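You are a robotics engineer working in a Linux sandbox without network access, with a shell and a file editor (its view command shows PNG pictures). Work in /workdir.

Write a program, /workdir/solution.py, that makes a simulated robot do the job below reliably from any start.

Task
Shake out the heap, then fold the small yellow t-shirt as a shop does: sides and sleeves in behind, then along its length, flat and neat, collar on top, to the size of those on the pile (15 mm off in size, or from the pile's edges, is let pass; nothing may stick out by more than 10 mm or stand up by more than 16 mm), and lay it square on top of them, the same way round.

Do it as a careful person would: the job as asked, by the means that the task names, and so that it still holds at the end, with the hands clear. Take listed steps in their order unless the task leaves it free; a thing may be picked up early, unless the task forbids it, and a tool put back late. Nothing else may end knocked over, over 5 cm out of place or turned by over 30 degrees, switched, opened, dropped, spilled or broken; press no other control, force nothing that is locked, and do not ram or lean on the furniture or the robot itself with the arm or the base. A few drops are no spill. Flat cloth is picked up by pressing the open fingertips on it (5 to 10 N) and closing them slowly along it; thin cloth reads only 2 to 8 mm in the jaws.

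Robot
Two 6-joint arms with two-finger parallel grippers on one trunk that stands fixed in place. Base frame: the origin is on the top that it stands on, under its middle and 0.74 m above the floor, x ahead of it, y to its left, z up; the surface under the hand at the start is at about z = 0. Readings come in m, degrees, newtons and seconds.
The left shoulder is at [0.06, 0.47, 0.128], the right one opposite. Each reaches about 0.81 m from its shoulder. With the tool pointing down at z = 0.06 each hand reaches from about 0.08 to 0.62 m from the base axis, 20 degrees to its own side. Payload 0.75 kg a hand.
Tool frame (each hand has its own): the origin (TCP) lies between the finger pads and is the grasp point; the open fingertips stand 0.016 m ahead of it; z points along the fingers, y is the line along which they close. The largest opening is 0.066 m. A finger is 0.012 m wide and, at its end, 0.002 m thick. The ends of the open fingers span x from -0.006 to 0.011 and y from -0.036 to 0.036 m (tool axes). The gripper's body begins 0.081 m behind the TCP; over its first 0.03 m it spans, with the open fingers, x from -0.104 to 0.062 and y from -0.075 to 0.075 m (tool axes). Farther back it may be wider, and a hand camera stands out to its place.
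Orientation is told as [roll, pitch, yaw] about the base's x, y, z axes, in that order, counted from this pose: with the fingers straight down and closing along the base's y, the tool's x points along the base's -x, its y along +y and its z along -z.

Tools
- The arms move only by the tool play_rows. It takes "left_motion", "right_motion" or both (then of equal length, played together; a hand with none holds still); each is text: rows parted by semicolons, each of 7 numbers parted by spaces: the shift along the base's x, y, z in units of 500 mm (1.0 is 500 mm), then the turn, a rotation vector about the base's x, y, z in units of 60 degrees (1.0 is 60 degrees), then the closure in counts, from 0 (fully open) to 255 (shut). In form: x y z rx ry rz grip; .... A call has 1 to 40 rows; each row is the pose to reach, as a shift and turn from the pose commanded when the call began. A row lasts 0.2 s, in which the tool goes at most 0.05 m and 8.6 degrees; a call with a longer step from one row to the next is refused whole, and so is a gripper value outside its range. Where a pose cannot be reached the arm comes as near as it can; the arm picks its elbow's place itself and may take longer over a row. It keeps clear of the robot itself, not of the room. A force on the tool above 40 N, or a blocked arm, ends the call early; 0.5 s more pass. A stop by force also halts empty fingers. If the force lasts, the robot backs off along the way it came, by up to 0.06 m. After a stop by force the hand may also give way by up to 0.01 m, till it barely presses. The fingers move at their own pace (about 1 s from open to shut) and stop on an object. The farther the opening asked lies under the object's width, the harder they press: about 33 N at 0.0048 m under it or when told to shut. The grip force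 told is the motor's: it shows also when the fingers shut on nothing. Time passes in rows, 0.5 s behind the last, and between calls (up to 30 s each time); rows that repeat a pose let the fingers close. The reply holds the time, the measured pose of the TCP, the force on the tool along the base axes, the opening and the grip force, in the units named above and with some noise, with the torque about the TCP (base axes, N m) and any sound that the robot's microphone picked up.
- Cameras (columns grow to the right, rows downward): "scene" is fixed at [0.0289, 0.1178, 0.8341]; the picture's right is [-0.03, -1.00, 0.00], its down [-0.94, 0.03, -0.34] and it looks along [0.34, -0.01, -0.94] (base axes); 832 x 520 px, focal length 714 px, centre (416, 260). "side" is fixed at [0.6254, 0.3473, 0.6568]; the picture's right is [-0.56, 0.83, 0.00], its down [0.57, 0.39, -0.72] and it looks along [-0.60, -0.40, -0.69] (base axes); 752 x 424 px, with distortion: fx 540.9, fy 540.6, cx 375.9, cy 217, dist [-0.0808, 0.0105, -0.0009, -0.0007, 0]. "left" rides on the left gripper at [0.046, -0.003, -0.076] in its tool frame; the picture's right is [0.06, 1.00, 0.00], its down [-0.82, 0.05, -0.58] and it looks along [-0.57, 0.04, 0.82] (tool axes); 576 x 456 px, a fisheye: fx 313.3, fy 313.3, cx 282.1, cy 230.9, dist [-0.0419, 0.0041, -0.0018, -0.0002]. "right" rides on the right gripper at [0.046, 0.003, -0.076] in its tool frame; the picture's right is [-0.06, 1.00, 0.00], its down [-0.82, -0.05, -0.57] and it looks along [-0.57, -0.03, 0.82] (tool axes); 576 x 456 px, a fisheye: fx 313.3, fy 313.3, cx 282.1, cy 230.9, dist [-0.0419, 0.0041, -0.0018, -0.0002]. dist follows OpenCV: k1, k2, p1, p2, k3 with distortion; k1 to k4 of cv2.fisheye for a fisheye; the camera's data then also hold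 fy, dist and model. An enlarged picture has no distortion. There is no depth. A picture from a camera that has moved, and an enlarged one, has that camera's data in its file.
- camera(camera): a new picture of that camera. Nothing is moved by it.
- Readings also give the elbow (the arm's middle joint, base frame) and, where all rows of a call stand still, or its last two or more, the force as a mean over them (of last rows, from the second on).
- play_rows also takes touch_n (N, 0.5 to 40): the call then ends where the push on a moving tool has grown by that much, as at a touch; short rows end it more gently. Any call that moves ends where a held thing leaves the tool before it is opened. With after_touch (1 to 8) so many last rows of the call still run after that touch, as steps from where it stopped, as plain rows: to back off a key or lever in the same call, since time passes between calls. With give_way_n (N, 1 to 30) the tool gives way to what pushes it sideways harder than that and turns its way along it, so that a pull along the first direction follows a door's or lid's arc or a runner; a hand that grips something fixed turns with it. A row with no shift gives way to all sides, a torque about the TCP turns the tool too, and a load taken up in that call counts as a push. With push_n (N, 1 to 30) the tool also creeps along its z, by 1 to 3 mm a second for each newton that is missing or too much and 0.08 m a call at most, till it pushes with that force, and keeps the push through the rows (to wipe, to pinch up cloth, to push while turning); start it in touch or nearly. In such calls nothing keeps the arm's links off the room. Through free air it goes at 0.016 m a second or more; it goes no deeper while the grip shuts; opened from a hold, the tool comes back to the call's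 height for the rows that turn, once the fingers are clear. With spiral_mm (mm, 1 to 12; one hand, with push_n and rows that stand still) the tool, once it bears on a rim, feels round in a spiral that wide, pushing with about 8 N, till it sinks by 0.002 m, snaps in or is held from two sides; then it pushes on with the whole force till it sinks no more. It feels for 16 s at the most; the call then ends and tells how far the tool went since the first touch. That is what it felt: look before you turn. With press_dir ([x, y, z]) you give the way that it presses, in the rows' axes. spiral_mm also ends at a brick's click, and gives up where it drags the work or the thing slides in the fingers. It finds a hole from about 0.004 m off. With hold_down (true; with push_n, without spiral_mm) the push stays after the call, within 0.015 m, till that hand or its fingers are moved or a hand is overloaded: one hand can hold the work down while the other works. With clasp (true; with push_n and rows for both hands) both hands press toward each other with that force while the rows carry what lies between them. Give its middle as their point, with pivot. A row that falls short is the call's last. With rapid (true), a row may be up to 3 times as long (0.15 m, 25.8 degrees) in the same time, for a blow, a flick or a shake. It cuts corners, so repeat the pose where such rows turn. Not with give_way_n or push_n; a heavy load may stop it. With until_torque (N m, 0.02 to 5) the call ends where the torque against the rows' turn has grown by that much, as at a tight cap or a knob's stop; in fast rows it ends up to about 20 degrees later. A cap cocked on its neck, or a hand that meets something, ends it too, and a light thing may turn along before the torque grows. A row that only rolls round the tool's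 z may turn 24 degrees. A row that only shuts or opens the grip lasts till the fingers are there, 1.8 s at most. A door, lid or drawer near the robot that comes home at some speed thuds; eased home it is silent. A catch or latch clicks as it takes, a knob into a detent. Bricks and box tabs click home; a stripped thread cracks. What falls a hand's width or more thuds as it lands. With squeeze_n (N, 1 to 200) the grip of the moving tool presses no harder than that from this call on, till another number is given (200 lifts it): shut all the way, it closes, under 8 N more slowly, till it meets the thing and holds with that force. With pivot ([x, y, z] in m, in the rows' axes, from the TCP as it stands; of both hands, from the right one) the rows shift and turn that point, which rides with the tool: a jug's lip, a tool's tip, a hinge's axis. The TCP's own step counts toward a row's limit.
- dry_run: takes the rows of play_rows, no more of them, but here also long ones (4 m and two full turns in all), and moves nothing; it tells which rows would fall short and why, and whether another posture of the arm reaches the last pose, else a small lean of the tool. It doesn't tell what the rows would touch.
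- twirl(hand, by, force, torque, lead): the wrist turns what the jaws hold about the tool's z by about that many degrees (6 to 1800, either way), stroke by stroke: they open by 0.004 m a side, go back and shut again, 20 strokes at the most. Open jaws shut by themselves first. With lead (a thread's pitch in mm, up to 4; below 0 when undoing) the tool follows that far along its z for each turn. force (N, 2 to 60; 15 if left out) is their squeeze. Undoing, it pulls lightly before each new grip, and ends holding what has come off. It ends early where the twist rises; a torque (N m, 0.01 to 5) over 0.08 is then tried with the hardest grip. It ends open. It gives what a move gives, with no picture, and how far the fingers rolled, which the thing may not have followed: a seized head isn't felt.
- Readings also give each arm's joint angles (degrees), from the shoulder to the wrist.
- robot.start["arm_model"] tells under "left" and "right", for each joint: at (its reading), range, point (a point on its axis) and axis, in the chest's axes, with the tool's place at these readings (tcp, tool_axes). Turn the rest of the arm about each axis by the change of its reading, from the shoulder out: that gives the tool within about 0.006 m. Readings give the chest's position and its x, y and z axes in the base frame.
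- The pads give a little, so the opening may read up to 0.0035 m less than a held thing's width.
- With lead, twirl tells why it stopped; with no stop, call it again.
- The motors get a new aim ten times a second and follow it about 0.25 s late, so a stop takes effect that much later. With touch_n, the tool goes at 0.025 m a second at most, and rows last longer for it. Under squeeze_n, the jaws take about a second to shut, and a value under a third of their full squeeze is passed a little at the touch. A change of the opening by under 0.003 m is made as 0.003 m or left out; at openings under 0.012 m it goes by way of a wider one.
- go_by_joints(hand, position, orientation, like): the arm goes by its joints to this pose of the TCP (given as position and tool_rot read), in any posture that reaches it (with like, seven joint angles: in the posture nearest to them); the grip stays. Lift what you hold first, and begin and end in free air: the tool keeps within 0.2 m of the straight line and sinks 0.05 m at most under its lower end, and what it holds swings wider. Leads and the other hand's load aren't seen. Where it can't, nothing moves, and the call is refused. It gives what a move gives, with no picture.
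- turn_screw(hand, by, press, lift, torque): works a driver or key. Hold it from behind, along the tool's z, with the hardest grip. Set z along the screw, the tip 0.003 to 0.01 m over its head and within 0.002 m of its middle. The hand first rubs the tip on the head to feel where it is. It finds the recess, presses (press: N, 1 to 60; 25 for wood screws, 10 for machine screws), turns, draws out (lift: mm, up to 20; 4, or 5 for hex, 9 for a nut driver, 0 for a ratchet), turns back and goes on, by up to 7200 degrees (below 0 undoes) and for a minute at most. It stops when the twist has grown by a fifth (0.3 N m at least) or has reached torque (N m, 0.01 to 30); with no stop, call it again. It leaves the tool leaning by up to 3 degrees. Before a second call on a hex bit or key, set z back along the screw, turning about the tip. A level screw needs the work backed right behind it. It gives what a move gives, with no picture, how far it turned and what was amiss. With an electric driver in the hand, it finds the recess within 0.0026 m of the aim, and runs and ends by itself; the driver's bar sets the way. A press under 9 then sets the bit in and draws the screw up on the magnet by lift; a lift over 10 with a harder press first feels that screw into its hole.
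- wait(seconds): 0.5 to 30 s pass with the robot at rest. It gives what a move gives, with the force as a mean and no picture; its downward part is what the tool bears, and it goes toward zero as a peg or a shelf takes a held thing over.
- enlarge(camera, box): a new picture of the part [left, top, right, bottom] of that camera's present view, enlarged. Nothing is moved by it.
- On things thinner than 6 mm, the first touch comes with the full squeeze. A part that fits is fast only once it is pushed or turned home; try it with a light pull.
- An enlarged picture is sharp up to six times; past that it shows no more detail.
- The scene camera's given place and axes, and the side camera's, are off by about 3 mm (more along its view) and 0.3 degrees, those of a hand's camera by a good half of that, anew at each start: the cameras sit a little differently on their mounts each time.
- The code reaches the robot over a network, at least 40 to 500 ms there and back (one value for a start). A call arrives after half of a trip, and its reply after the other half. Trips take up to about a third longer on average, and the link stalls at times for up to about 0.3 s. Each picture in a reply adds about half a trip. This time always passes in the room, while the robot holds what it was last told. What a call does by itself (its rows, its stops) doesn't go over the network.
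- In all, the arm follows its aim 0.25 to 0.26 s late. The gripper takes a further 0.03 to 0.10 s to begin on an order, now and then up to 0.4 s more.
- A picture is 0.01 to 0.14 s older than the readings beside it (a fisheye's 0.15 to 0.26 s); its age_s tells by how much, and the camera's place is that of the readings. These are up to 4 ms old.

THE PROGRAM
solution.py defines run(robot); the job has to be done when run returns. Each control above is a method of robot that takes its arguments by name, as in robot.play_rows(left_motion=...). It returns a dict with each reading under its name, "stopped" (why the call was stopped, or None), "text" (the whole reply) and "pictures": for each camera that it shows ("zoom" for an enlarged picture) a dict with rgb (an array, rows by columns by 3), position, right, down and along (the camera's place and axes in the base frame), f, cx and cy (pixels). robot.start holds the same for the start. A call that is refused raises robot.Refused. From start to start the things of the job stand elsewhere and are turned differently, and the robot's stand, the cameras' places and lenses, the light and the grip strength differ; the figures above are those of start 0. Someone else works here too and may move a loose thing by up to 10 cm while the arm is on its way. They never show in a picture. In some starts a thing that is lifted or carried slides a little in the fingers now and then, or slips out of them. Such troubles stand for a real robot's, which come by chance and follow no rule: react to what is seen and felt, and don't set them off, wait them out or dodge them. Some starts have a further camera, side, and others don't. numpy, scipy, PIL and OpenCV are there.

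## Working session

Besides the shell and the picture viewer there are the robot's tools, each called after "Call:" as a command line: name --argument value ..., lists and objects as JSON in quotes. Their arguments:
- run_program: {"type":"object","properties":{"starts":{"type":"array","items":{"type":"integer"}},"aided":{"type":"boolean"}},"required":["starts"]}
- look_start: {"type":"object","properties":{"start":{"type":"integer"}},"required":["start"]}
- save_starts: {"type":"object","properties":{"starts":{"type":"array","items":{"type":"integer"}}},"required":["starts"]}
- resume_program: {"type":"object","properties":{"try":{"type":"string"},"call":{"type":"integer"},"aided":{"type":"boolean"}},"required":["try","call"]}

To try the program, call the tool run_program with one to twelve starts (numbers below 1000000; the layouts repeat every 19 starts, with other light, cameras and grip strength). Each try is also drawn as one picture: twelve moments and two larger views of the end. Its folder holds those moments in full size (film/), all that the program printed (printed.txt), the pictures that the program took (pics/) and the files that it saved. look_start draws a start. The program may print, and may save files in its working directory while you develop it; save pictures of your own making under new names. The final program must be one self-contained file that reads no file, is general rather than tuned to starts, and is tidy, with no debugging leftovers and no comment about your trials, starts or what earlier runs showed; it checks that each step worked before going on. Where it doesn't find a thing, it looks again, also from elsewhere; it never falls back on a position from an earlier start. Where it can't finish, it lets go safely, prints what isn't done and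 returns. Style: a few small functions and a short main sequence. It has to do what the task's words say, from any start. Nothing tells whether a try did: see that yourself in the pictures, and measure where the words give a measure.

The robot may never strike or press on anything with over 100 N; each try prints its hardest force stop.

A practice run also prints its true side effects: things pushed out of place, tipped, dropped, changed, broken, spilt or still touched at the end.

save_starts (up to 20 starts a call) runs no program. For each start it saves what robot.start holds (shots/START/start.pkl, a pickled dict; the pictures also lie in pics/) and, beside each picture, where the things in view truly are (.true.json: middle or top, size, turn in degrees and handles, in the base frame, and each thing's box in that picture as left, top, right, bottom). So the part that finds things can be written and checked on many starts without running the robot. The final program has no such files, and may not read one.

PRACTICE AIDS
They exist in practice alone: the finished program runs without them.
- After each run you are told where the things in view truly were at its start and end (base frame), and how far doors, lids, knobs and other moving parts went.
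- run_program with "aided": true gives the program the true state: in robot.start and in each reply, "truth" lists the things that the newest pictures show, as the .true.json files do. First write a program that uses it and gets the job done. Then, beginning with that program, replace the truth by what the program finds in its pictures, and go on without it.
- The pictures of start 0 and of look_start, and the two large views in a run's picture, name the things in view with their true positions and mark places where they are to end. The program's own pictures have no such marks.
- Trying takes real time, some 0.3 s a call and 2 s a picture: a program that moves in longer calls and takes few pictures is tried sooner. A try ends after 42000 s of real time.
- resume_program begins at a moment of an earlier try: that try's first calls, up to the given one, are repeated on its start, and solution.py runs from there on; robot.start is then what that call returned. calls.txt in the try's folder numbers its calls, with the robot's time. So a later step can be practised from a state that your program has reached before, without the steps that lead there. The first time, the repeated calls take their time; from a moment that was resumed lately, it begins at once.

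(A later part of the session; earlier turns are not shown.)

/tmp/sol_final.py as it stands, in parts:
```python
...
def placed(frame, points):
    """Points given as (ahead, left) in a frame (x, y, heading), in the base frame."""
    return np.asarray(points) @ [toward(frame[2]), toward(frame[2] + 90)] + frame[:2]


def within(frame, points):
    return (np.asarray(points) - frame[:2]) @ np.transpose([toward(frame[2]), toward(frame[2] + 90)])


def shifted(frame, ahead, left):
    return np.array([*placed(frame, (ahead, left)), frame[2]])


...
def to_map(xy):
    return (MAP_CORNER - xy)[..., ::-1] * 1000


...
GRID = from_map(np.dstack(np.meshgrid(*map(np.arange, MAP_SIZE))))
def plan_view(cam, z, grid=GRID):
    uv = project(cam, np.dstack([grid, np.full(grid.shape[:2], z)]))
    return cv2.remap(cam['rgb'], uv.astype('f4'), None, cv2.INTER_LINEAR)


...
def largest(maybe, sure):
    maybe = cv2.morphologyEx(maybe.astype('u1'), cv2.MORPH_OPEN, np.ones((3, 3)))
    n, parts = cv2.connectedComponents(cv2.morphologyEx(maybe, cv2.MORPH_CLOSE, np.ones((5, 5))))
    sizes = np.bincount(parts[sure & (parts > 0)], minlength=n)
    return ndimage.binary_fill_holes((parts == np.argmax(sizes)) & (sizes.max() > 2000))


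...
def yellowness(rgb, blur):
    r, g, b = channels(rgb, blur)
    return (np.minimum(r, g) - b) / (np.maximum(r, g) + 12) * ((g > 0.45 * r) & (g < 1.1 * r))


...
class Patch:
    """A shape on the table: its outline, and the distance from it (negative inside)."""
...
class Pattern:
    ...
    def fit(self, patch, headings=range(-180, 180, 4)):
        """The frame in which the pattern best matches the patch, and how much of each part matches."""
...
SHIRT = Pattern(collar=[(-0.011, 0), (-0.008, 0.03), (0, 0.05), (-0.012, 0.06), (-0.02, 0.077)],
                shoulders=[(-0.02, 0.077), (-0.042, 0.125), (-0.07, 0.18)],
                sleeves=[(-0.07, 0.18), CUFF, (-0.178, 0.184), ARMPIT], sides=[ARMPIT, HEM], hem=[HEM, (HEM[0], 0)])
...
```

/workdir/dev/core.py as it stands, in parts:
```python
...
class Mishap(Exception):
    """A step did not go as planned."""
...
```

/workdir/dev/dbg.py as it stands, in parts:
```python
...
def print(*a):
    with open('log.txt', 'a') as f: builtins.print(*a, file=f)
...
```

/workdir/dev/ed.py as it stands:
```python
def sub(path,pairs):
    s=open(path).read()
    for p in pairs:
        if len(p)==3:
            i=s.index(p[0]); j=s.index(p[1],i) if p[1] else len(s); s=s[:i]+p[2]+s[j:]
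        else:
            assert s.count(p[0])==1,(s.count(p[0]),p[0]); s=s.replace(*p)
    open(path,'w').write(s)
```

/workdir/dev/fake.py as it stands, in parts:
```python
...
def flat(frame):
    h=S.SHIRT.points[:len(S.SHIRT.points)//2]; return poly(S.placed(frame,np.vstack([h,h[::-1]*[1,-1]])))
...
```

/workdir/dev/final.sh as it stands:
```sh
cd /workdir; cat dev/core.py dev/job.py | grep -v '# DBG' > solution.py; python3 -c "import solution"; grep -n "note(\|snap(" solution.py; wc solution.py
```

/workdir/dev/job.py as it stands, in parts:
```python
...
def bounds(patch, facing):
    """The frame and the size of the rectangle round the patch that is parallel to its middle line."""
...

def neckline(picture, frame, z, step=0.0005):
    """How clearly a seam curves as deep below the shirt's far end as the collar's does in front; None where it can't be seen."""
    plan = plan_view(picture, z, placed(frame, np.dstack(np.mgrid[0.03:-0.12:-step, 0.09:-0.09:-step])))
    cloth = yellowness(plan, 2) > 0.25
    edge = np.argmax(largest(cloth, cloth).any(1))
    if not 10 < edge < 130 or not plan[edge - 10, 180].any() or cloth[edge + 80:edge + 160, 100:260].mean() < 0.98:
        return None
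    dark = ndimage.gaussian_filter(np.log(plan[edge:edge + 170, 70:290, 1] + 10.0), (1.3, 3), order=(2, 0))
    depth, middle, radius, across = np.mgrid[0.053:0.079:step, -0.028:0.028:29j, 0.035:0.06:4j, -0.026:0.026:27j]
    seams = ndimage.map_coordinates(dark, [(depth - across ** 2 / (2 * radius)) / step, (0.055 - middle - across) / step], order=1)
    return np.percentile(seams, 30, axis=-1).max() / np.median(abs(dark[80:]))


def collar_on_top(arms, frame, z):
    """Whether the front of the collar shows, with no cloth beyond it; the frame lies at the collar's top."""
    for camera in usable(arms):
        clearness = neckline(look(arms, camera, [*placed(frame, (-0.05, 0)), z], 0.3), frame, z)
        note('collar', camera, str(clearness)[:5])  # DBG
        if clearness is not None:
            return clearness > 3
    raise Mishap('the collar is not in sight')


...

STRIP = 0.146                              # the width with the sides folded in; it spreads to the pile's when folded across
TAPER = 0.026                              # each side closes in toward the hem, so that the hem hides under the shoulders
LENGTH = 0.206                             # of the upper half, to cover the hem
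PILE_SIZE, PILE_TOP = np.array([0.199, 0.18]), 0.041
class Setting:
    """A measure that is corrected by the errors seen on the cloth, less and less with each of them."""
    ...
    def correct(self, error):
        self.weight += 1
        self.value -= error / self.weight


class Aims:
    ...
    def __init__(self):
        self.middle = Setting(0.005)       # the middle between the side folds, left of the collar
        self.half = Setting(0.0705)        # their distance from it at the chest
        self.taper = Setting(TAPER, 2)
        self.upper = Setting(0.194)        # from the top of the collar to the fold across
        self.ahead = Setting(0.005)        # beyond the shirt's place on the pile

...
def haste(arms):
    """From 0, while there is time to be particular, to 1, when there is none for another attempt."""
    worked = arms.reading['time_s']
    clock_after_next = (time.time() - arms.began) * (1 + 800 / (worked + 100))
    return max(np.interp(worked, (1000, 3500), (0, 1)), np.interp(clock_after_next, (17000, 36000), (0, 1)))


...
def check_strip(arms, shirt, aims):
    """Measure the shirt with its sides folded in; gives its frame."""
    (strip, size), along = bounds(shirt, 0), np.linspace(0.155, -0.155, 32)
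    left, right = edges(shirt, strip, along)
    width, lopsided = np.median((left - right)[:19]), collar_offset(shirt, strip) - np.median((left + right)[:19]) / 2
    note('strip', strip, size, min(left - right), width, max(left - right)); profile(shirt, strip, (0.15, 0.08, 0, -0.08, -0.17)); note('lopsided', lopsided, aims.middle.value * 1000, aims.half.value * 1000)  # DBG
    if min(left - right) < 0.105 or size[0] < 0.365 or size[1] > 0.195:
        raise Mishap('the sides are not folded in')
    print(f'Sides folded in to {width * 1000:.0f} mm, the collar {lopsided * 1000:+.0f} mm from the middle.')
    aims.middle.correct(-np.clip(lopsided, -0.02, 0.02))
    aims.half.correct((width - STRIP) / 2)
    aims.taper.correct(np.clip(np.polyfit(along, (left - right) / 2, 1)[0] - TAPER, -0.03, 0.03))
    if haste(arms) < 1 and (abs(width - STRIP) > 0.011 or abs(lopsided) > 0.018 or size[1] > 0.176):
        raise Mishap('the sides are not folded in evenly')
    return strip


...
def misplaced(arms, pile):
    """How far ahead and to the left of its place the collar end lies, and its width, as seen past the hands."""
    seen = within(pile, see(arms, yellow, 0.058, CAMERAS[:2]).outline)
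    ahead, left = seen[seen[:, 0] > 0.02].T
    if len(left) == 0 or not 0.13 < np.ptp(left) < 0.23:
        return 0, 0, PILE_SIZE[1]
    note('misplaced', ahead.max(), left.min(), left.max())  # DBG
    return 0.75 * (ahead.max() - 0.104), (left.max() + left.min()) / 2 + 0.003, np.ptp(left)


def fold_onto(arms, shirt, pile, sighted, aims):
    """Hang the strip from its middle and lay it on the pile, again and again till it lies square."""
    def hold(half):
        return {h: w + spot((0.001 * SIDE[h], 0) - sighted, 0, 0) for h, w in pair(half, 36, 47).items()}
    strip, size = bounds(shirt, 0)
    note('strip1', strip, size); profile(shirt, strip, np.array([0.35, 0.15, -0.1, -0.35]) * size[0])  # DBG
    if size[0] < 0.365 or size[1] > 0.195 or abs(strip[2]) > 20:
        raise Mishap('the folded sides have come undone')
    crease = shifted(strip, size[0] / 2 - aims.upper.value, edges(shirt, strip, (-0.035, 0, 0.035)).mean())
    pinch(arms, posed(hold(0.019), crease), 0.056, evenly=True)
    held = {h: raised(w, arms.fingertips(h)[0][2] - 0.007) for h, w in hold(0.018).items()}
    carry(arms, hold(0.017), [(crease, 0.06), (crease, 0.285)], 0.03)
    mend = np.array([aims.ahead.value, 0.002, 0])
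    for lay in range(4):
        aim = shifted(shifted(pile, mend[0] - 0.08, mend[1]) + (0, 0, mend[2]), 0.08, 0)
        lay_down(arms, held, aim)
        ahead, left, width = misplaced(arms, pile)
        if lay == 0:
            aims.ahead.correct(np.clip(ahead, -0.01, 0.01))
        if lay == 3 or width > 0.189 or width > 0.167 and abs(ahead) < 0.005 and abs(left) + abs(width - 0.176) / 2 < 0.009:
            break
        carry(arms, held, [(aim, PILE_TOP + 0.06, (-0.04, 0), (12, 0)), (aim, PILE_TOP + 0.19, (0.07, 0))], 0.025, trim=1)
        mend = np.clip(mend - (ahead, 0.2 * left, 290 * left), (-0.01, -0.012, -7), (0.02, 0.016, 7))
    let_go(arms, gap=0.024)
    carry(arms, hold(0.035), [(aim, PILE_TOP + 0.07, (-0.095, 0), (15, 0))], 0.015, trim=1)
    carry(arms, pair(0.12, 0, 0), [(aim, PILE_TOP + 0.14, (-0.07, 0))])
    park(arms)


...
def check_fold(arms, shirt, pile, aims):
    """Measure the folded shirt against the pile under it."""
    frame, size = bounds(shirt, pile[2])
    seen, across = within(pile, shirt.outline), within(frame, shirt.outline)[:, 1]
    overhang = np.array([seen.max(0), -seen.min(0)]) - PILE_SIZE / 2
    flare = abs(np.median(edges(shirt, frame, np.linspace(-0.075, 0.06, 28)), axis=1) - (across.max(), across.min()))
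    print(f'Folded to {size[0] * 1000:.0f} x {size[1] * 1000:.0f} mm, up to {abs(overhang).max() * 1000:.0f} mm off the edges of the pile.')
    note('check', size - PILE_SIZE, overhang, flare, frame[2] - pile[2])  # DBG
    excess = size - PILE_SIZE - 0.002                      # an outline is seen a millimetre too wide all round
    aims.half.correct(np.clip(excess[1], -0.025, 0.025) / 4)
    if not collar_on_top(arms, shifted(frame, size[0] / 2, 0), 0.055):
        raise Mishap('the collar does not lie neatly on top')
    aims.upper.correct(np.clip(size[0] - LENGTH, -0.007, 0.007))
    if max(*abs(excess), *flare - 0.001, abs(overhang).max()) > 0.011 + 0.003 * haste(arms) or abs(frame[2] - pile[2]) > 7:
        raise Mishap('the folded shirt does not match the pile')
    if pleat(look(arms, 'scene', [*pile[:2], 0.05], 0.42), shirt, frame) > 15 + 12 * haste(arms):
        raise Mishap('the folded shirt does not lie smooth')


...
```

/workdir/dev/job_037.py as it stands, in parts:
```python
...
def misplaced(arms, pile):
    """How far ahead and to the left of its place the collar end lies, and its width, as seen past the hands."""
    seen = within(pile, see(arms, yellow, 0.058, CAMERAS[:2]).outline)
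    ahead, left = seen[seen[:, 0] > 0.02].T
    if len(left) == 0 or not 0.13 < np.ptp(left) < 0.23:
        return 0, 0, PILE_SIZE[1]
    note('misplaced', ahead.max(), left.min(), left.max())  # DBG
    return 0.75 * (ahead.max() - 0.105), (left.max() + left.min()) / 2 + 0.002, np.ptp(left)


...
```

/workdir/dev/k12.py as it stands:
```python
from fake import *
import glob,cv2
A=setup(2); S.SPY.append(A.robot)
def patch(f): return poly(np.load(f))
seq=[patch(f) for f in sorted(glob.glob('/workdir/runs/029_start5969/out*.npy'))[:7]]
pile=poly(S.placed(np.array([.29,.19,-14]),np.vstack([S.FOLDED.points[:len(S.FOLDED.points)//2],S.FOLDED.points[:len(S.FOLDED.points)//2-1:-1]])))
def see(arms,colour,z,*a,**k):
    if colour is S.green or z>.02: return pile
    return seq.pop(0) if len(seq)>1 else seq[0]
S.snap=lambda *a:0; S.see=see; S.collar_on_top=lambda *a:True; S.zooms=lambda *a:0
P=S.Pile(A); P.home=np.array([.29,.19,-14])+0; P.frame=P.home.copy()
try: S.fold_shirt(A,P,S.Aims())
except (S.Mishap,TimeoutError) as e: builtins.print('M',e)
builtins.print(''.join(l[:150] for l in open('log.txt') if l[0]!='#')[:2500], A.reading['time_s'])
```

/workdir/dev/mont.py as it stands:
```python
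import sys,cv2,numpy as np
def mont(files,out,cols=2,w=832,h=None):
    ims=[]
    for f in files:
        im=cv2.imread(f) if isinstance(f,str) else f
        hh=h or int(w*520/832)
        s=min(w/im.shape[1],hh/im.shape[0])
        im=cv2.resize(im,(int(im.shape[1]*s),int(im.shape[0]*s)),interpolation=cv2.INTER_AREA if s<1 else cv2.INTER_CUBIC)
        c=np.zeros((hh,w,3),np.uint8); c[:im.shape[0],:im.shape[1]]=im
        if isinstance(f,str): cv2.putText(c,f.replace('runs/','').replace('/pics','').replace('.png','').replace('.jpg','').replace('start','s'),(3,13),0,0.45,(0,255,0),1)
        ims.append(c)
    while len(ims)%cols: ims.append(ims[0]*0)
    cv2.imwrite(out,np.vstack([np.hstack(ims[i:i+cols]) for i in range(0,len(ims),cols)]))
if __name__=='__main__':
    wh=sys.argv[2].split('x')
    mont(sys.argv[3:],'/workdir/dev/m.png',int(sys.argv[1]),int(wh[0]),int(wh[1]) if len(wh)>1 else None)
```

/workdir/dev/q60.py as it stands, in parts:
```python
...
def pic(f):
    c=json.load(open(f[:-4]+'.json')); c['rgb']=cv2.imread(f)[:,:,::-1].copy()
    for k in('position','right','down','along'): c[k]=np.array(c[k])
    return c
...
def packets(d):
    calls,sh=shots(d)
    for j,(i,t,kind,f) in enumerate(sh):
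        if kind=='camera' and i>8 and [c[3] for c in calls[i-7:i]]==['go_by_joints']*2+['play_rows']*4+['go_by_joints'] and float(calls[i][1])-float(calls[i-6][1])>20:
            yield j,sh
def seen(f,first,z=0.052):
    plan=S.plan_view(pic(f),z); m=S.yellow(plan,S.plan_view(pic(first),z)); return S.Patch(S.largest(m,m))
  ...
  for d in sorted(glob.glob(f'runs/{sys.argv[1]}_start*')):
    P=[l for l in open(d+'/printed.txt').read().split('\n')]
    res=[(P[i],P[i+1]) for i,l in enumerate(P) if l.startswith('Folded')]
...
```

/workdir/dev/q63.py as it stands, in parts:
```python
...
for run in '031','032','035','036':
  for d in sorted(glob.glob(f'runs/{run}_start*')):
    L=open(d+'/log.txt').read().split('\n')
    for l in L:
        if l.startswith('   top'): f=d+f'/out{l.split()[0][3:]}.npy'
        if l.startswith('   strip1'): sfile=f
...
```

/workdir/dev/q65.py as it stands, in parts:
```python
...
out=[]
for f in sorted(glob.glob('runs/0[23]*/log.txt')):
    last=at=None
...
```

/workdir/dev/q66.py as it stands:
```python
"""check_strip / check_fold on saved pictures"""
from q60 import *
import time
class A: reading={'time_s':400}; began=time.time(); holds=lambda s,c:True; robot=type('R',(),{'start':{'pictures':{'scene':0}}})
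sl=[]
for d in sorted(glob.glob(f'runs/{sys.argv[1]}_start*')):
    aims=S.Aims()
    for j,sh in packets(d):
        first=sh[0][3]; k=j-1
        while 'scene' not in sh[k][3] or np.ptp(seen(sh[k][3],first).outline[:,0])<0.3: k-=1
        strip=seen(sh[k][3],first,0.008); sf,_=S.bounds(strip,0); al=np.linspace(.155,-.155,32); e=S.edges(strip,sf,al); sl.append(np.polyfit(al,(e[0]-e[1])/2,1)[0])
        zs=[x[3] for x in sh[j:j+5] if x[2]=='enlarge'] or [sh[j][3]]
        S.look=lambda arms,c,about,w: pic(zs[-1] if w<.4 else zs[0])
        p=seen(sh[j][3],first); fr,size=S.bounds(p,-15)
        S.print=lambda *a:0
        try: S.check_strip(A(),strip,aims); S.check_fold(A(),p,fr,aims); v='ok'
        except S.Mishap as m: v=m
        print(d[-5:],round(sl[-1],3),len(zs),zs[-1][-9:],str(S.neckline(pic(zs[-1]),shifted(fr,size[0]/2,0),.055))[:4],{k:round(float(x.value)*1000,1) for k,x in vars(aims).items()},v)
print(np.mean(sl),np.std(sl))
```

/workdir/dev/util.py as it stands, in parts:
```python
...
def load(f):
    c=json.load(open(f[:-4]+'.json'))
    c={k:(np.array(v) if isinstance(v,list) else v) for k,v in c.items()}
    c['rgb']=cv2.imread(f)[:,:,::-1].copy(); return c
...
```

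View /workdir/dev/m.png

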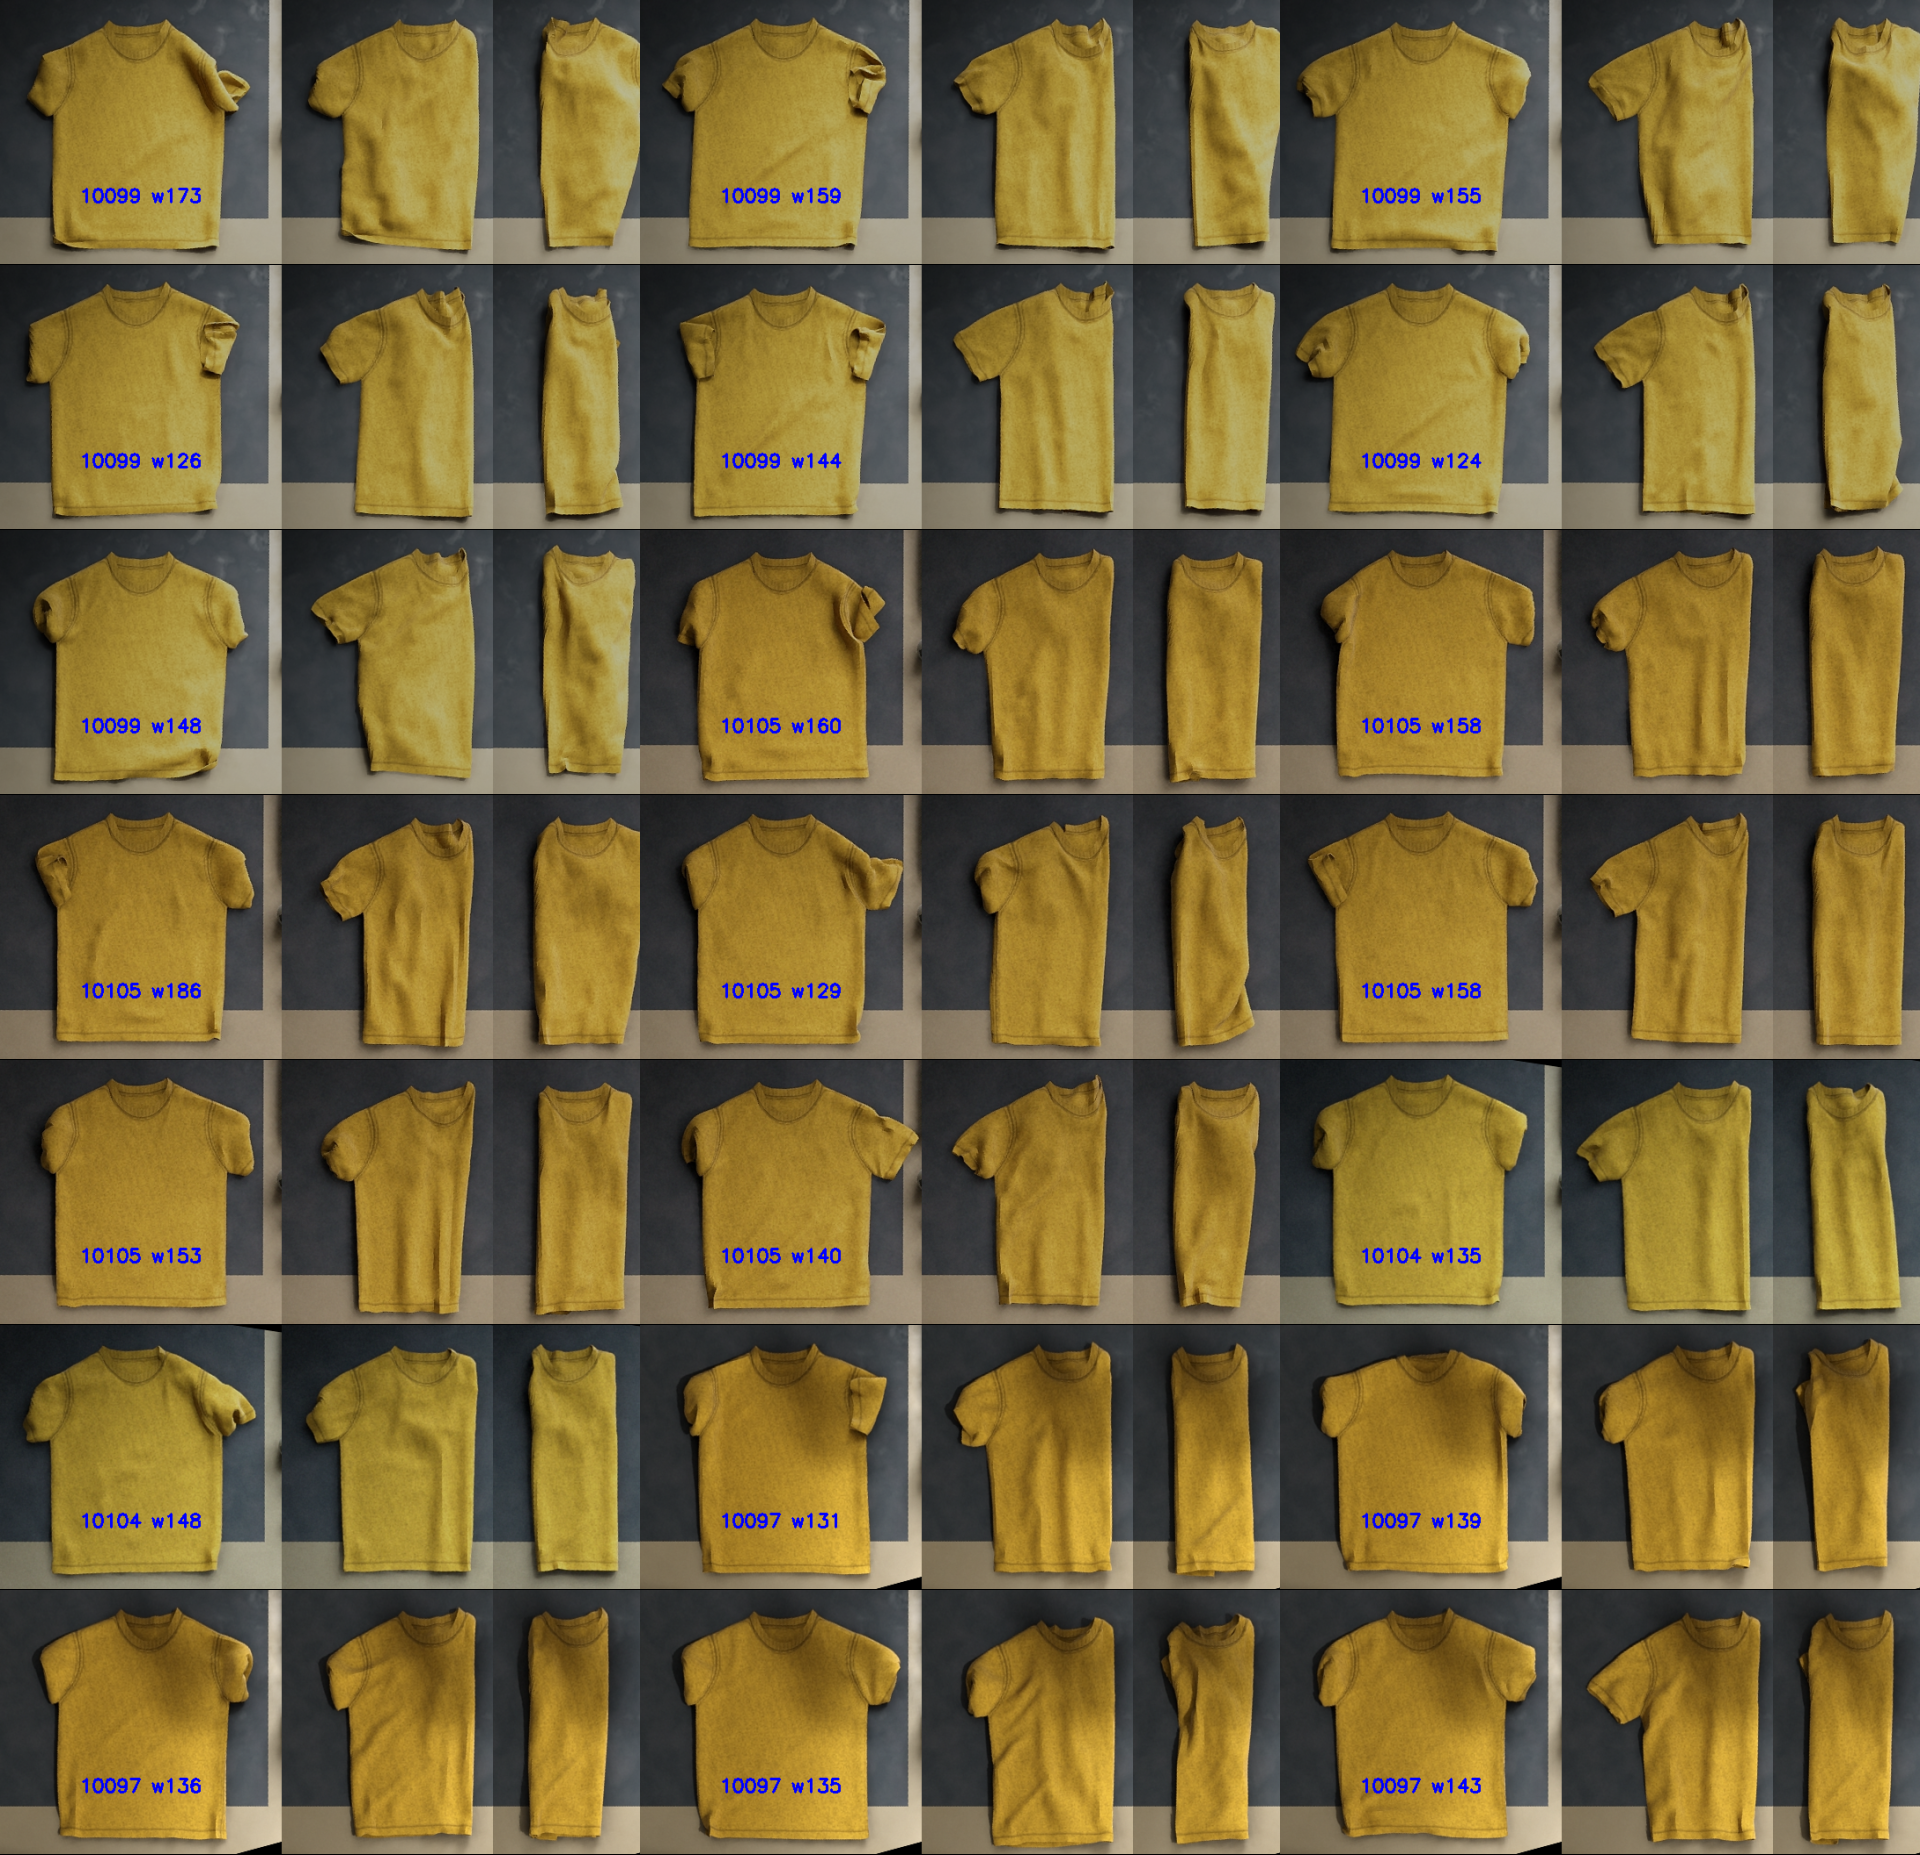

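```bash
cd /workdir; cat > dev/q68.py <<'E'
from q60 import *
def patch(o):
    m=np.zeros(S.GRID.shape[:2],'u1'); cv2.fillPoly(m,[np.round(S.to_map(o)).astype('i4')],1); return S.Patch(m>0)
def beyond(p,fr):
    ahead,left=within(fr,p.outline).T
    line=np.interp(abs(left-np.linspace(-.035,.035,36)[:,None]),(.045,.06,.125),(0,.012,.042))
    return (ahead+line).max(1).min()-ahead.max()
R=[]
for run in '037','039':
  for d in sorted(glob.glob(f'runs/{run}_start*')):
    P=open(d+'/printed.txt').read().split('\n'); res=[P[i+1] for i,l in enumerate(P) if l.startswith('Folded')]
    for (j,sh),b in zip(packets(d),res):
        p=seen(sh[j][3],sh[0][3]); fr,size=S.bounds(p,-15)
        z=sh[j+2][3] if j+2<len(sh) and sh[j+2][2]=='enlarge' else sh[j][3]
        plan=S.plan_view(pic(z),0.052,placed(fr,np.dstack(np.mgrid[0.125:0.005:-0.001,0.11:-0.11:-0.001])))
        im=(plan[:,:,::-1]*(170/np.median(plan[70:110,70:150,0]))).clip(0,255).astype('u1').copy(); v=beyond(p,fr)
        cv2.putText(im,f'{d[-5:]} {"OK" if b.startswith("Done") else "-"} {v*1000:.1f}',(40,112),0,.55,(255,0,0),2); R.append((v,im))
R.sort(key=lambda x:x[0]); mont([x[1] for x in R],'dev/m.png',8,242,132)
T=[]
for run in '031','032','035','036':
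  for d in sorted(glob.glob(f'runs/{run}_start*')):
    for l in open(d+'/log.txt'):
        if l.startswith('   top'): f=d+f'/out{l.split()[0][3:]}.npy'
        if l.startswith('   truth'): own,neck=np.array(json.loads(l.split()[1])),np.array(json.loads(l.split()[3]))
        if l.startswith('   packet '):
            p=patch(np.load(f)); fr,size=S.bounds(p,-15)
            if size[1]<.2: T.append((round(beyond(p,fr)*1000,1).item(),round((within(fr,own[:2,:2])[:,0].max()-within(fr,neck[:2])[0])*1000)))
print(sorted(T))
E
python3 dev/q68.py
```

```text
[(0.0, -86), (0.0, -14), (0.0, -5), (0.0, 7), (1.7, -23), (2.6, -4), (2.6, 3), (3.3, 12), (4.7, 18), (4.9, -6), (4.9, 10), (5.1, -9), (5.3, -5), (5.7, 1), (5.9, 7), (6.3, 10), (6.6, 9), (6.9, 6), (7.1, 3), (7.4, 18), (7.9, -4), (7.9, 7), (8.1, 0), (8.3, 17), (8.6, 0), (8.9, -6), (8.9, -6), (9.0, 2), (9.1, -12), (9.2, 6), (9.9, -13), (11.2, 4), (11.5, 3), (13.7, 10), (17.1, 24), (17.3, 13)]
```

View /workdir/dev/m.png

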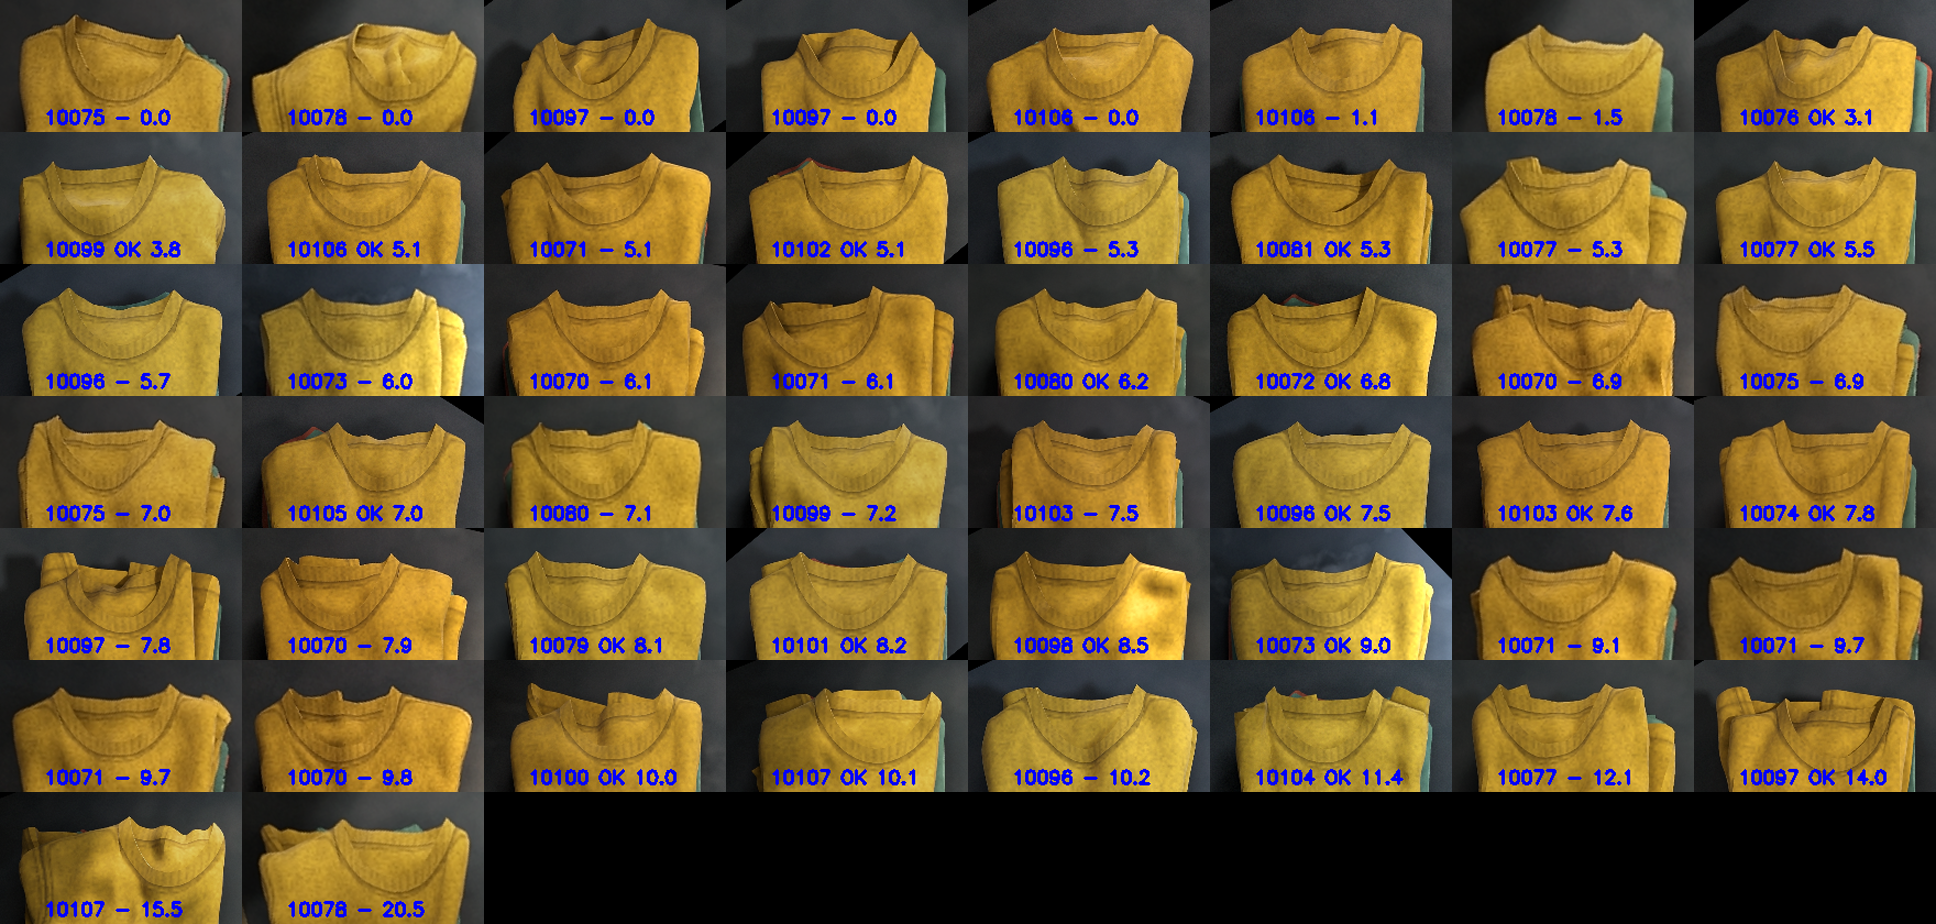

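```bash
cd /workdir; cat > dev/q69.py <<'E'
from q60 import *
from scipy import ndimage
def neck(picture, frame, z, step=0.0005):
    plan = S.plan_view(picture, z, placed(frame, np.dstack(np.mgrid[0.03:-0.12:-step, 0.09:-0.09:-step])))
    cloth = S.yellowness(plan, 2) > 0.25; whole=S.largest(cloth, cloth)
    edge = np.argmax(whole.any(1))
    dark = ndimage.gaussian_filter(np.log(plan[edge:edge + 170, 70:290, 1] + 10.0), (1.3, 3), order=(2, 0))
    depth, middle, radius, across = np.mgrid[0.053:0.079:step, -0.028:0.028:29j, 0.035:0.06:4j, -0.026:0.026:27j]
    seams = ndimage.map_coordinates(dark, [(depth - across ** 2 / (2 * radius)) / step, (0.055 - middle - across) / step], order=1)
    c=np.percentile(seams, 30, axis=-1) / np.median(abs(dark[80:])); k=np.unravel_index(c.argmax(),c.shape)
    return c.max(),depth[k][0]*1000,middle[k][0]*1000,*[abs(0.09-step*np.nonzero(whole[edge+n])[0]-middle[k][0]).max()*1000 for n in(4,8)]
R=[];F=[]
for run in '037','039':
  for d in sorted(glob.glob(f'runs/{run}_start*')):
    P=open(d+'/printed.txt').read().split('\n'); res=[P[i+1] for i,l in enumerate(P) if l.startswith('Folded')]
    for (j,sh),b in zip(packets(d),res):
        p=seen(sh[j][3],sh[0][3]); fr,size=S.bounds(p,-15)
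        z=sh[j+2][3] if j+2<len(sh) and sh[j+2][2]=='enlarge' else sh[j][3]
        plan=S.plan_view(pic(z),0.052,placed(fr,np.dstack(np.mgrid[0.125:0.005:-0.001,0.11:-0.11:-0.001])))
        im=(plan[:,:,::-1]*(170/np.median(plan[70:110,70:150,0]))).clip(0,255).astype('u1').copy(); v=neck(pic(z),shifted(fr,size[0]/2,0),.055)
        cv2.putText(im,f'{d[-3:]} {"OK" if b.startswith("Done") else "-"} d{v[1]:.0f} {v[3]:.0f} {v[4]:.0f}',(30,112),0,.55,(255,0,0),2); R.append((v[4],im))
    for j,x in enumerate(sh):
        if x[2]=='enlarge' and 'scene' in sh[j-1][3]:
            p=seen(sh[j-1][3],sh[0][3],.004)
            if p.area>.1: F.append(np.round(neck(pic(x[3]),S.SHIRT.fit(p,range(-12,13,4))[0],.005)).astype(int).tolist())
R.sort(key=lambda x:x[0]); mont([x[1] for x in R],'dev/m.png',8,242,132)
print(len(F),sorted([f for f in F if f[0]>=3],key=lambda f:-f[4])[:10])
E
python3 dev/q69.py
```

```text
89 [[10, 69, 2, 60, 62], [10, 56, -2, 52, 62], [10, 70, 0, 58, 60], [9, 63, 0, 57, 59], [9, 72, 6, 56, 58], [12, 68, 2, 56, 58], [10, 72, -2, 56, 57], [12, 68, 2, 55, 57], [10, 70, -2, 55, 57], [9, 71, 0, 56, 57]]
```

View /workdir/dev/m.png

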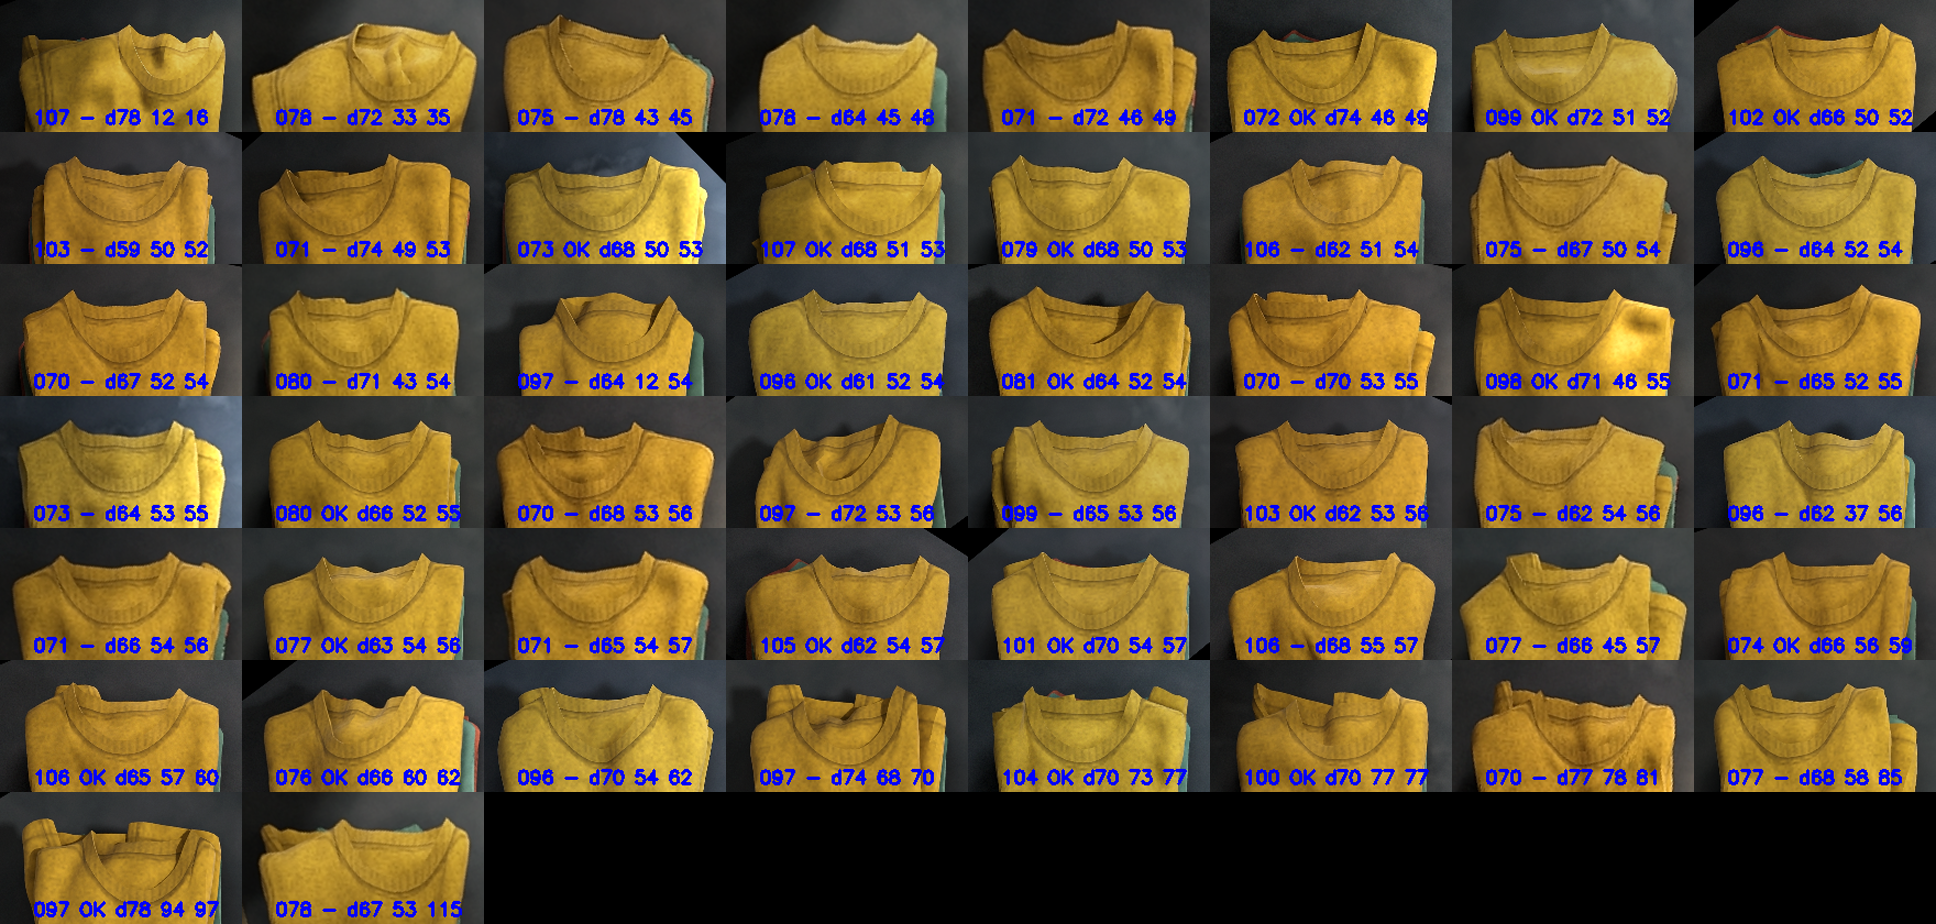

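```bash
cd /workdir; cp dev/job.py dev/job_039.py; cat > /tmp/e.py <<'E'
import sys; sys.path.insert(0,'dev')
from ed import sub
sub('dev/job.py',[
("def neckline(","def collar_on_top",'''def neckline(picture, frame, z, step=0.0005):
    """How clearly the collar's front seam shows below the shirt's far end; 0 if cloth sticks out beside it, None if out of view."""
    plan = plan_view(picture, z, placed(frame, np.dstack(np.mgrid[0.03:-0.12:-step, 0.09:-0.09:-step])))
    cloth = yellowness(plan, 2) > 0.25
    shirt = largest(cloth, cloth)
    edge = np.argmax(shirt.any(1))
    if not 10 < edge < 130 or not plan[edge - 10, 180].any() or cloth[edge + 80:edge + 160, 100:260].mean() < 0.98:
        return None
    dark = ndimage.gaussian_filter(np.log(plan[edge:edge + 170, 70:290, 1] + 10.0), (1.3, 3), order=(2, 0))
    depth, middle, radius, across = np.mgrid[0.053:0.079:step, -0.028:0.028:29j, 0.035:0.06:4j, -0.026:0.026:27j]
    seams = ndimage.map_coordinates(dark, [(depth - across ** 2 / (2 * radius)) / step, (0.055 - middle - across) / step], order=1)
    clearness = np.percentile(seams, 30, axis=-1) / np.median(abs(dark[80:]))
    far_end = 0.09 - step * np.flatnonzero(shirt[edge + 8]) - middle[..., 0].flat[clearness.argmax()]
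    return clearness.max() if all(abs(far_end) < 0.067) else 0


'''),
("STRIP = 0.146 ","STRIP = 0.148 "),
("LENGTH = 0.206 ","LENGTH = 0.208 "),
("Setting(0.0705)        #","Setting(0.0715)        #"),
("Setting(0.194)","Setting(0.196)"),
("self.ahead = Setting(0.005)","self.ahead = Setting(0.004)"),
("-np.clip(lopsided, -0.02, 0.02)","-np.clip(lopsided, -0.012, 0.012)"),
("aims.half.correct((width - STRIP) / 2)","aims.half.correct(np.clip(width - STRIP, -0.012, 0.012) / 2)"),
("TAPER, -0.03, 0.03)","TAPER, -0.02, 0.02)"),
("    excess = size - PILE_SIZE - 0.002 ","    if max(*abs(excess)",'''    excess = size - PILE_SIZE - 0.003                      # an outline is seen a little too wide all round
    collar_shows = collar_on_top(arms, shifted(frame, size[0] / 2, 0), 0.055)
    aims.half.correct(np.clip(excess[1], -0.02, 0.02) / 4)
    aims.upper.correct(np.clip(size[0] - LENGTH, -0.006, 0.006) if collar_shows else -0.006)
    if not collar_shows:
        raise Mishap('the collar end does not lie neatly over the hem')
'''),
("abs(overhang).max()) > 0.011","abs(overhang - 0.001).max()) > 0.011"),
("(17000, 36000)","(17000, 21000)"),
])
E
python3 /tmp/e.py; sh dev/final.sh; python3 dev/q66.py 039 | awk '{ $6="";$7="";$8="";$9="";$10="";$11="";$14="";$15=""; print}'; python3 dev/q62.py 039 | tail -2; cat dev/core.py dev/job.py dev/dbg.py dev/v10.py > solution.py; (cd dev; timeout 300 python3 k12.py 2>&1 | tail -4); sh dev/final.sh; cp solution.py dev/solution_040.py; diff dev/solution_038.py solution.py | grep '^>' | cut -c1-150
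```

```text
  965  5952 47213 solution.py
10096 -0.007 1 _zoom.png 10.5       'upper': 197.1,   the folded shirt does not match the pile
10096 0.019 1 _zoom.png 10.5       'upper': 197.5,   ok
10096 0.018 1 _zoom.png 1.51       'upper': 199.0,   the collar end does not lie neatly over the hem
10096 0.015 2 _zoom.png 13.7       'upper': 200.1,   ok
10097 0.04 1 _zoom.png 4.97       'upper': 193.0,   the folded shirt does not match the pile
10097 0.018 2 _zoom.png 0       'upper': 195.0,   the collar end does not lie neatly over the hem
10097 0.061 1 _zoom.png 13.3       'upper': 196.5,   the folded shirt does not match the pile
10097 0.021 2 _zoom.png 0       'upper': 197.7,   the collar end does not lie neatly over the hem
10098 0.002 2 _zoom.png 9.14       'upper': 195.8,   ok
10099 0.013 2 _zoom.png 6.76       'upper': 196.6,   the folded shirt does not lie smooth
10099 0.045 2 _zoom.png 7.12       'upper': 197.1,   ok
10100 0.005 2 _zoom.png 0       'upper': 199.0,   the collar end does not lie neatly over the hem
10101 0.009 2 _zoom.png 7.79       'upper': 196.9,   ok
10102 0.011 2 _zoom.png 9.06       'upper': 195.6,   ok
10103 0.001 1 _zoom.png 12.7       'upper': 196.9,   the folded shirt does not match the pile
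10103 0.01 2 _zoom.png 8.84       'upper': 197.4,   ok
10104 0.007 2 _zoom.png 0       'upper': 199.0,   the collar end does not lie neatly over the hem
10105 0.043 2 _zoom.png 11.2       'upper': 196.0,   the sides are not folded in evenly
10106 0.057 1 _zoom.png 8.25       'upper': 196.6,   the folded shirt does not match the pile
10106 0.037 1 _zoom.png 9.36       'upper': 196.9,   the folded shirt does not match the pile
10106 -0.009 2 _zoom.png 8.85       'upper': 196.4,   ok
10107 0.014 1 _zoom.png 0.44       'upper': 199.0,   the collar end does not lie neatly over the hem
10107 0.012 2 _zoom.png 9.89       'upper': 201.0,   ok
0.019192896408482204 0.018601820275563705             
first lay [-0.00217899 -0.00349615  0.17120559] [0.00598541 0.00819044 0.00864989]
overhang far,left,near,right [ 0.00170488 -0.00104376  0.00624736  0.00078083] [0.00249317 0.00418514 0.00327672 0.00562207] turn -1.4864444357402262
Folded to 193 x 171 mm, up to 5 mm off the edges of the pile.
   check [-0.006,-0.009] [[-0.005,-0.005],[-0.001,-0.004]] [0.002,0.003] -0.513
   CHECK FAILED the folded shirt does not match the pile
 246.79999999999995
  965  5952 47213 solution.py
>     """How clearly the collar's front seam shows below the shirt's far end; 0 if cloth sticks out beside it, None if out of view."""
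>     shirt = largest(cloth, cloth)
>     edge = np.argmax(shirt.any(1))
>     clearness = np.percentile(seams, 30, axis=-1) / np.median(abs(dark[80:]))
>     far_end = 0.09 - step * np.flatnonzero(shirt[edge + 8]) - middle[..., 0].flat[clearness.argmax()]
>     return clearness.max() if all(abs(far_end) < 0.067) else 0
> STRIP = 0.148                              # the width with the sides folded in; it spreads to the pile's when folded across
> LENGTH = 0.208                             # of the upper half, to cover the hem
>         self.half = Setting(0.0715)        # their distance from it at the chest
>         self.upper = Setting(0.196)        # from the top of the collar to the fold across
>         self.ahead = Setting(0.004)        # beyond the shirt's place on the pile
>     return max(np.interp(worked, (1000, 3500), (0, 1)), np.interp(clock_after_next, (17000, 21000), (0, 1)))
>     aims.middle.correct(-np.clip(lopsided, -0.012, 0.012))
>     aims.half.correct(np.clip(width - STRIP, -0.012, 0.012) / 2)
>     aims.taper.correct(np.clip(np.polyfit(along, (left - right) / 2, 1)[0] - TAPER, -0.02, 0.02))
>     excess = size - PILE_SIZE - 0.003                      # an outline is seen a little too wide all round
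>     collar_shows = collar_on_top(arms, shifted(frame, size[0] / 2, 0), 0.055)
>     aims.half.correct(np.clip(excess[1], -0.02, 0.02) / 4)
>     aims.upper.correct(np.clip(size[0] - LENGTH, -0.006, 0.006) if collar_shows else -0.006)
>     if not collar_shows:
>         raise Mishap('the collar end does not lie neatly over the hem')
>     if max(*abs(excess), *flare - 0.001, abs(overhang - 0.001).max()) > 0.011 + 0.003 * haste(arms) or abs(frame[2] - pile[2]) > 7:
```

```bash
cd /workdir; python3 - <<'E'
import sys; sys.path.insert(0,'dev')
from ed import sub
sub('dev/job.py',[("self.ahead = Setting(0.004)","self.ahead = Setting(0.005)"),("ahead.max() - 0.104","ahead.max() - 0.105"),("[aims.ahead.value, 0.002, 0]","[aims.ahead.value, 0.004, 0]"),("(17000, 21000)","(17000, 22000)")])
E
sh dev/final.sh; cp solution.py dev/solution_040.py
```

```text
  965  5952 47213 solution.py
```

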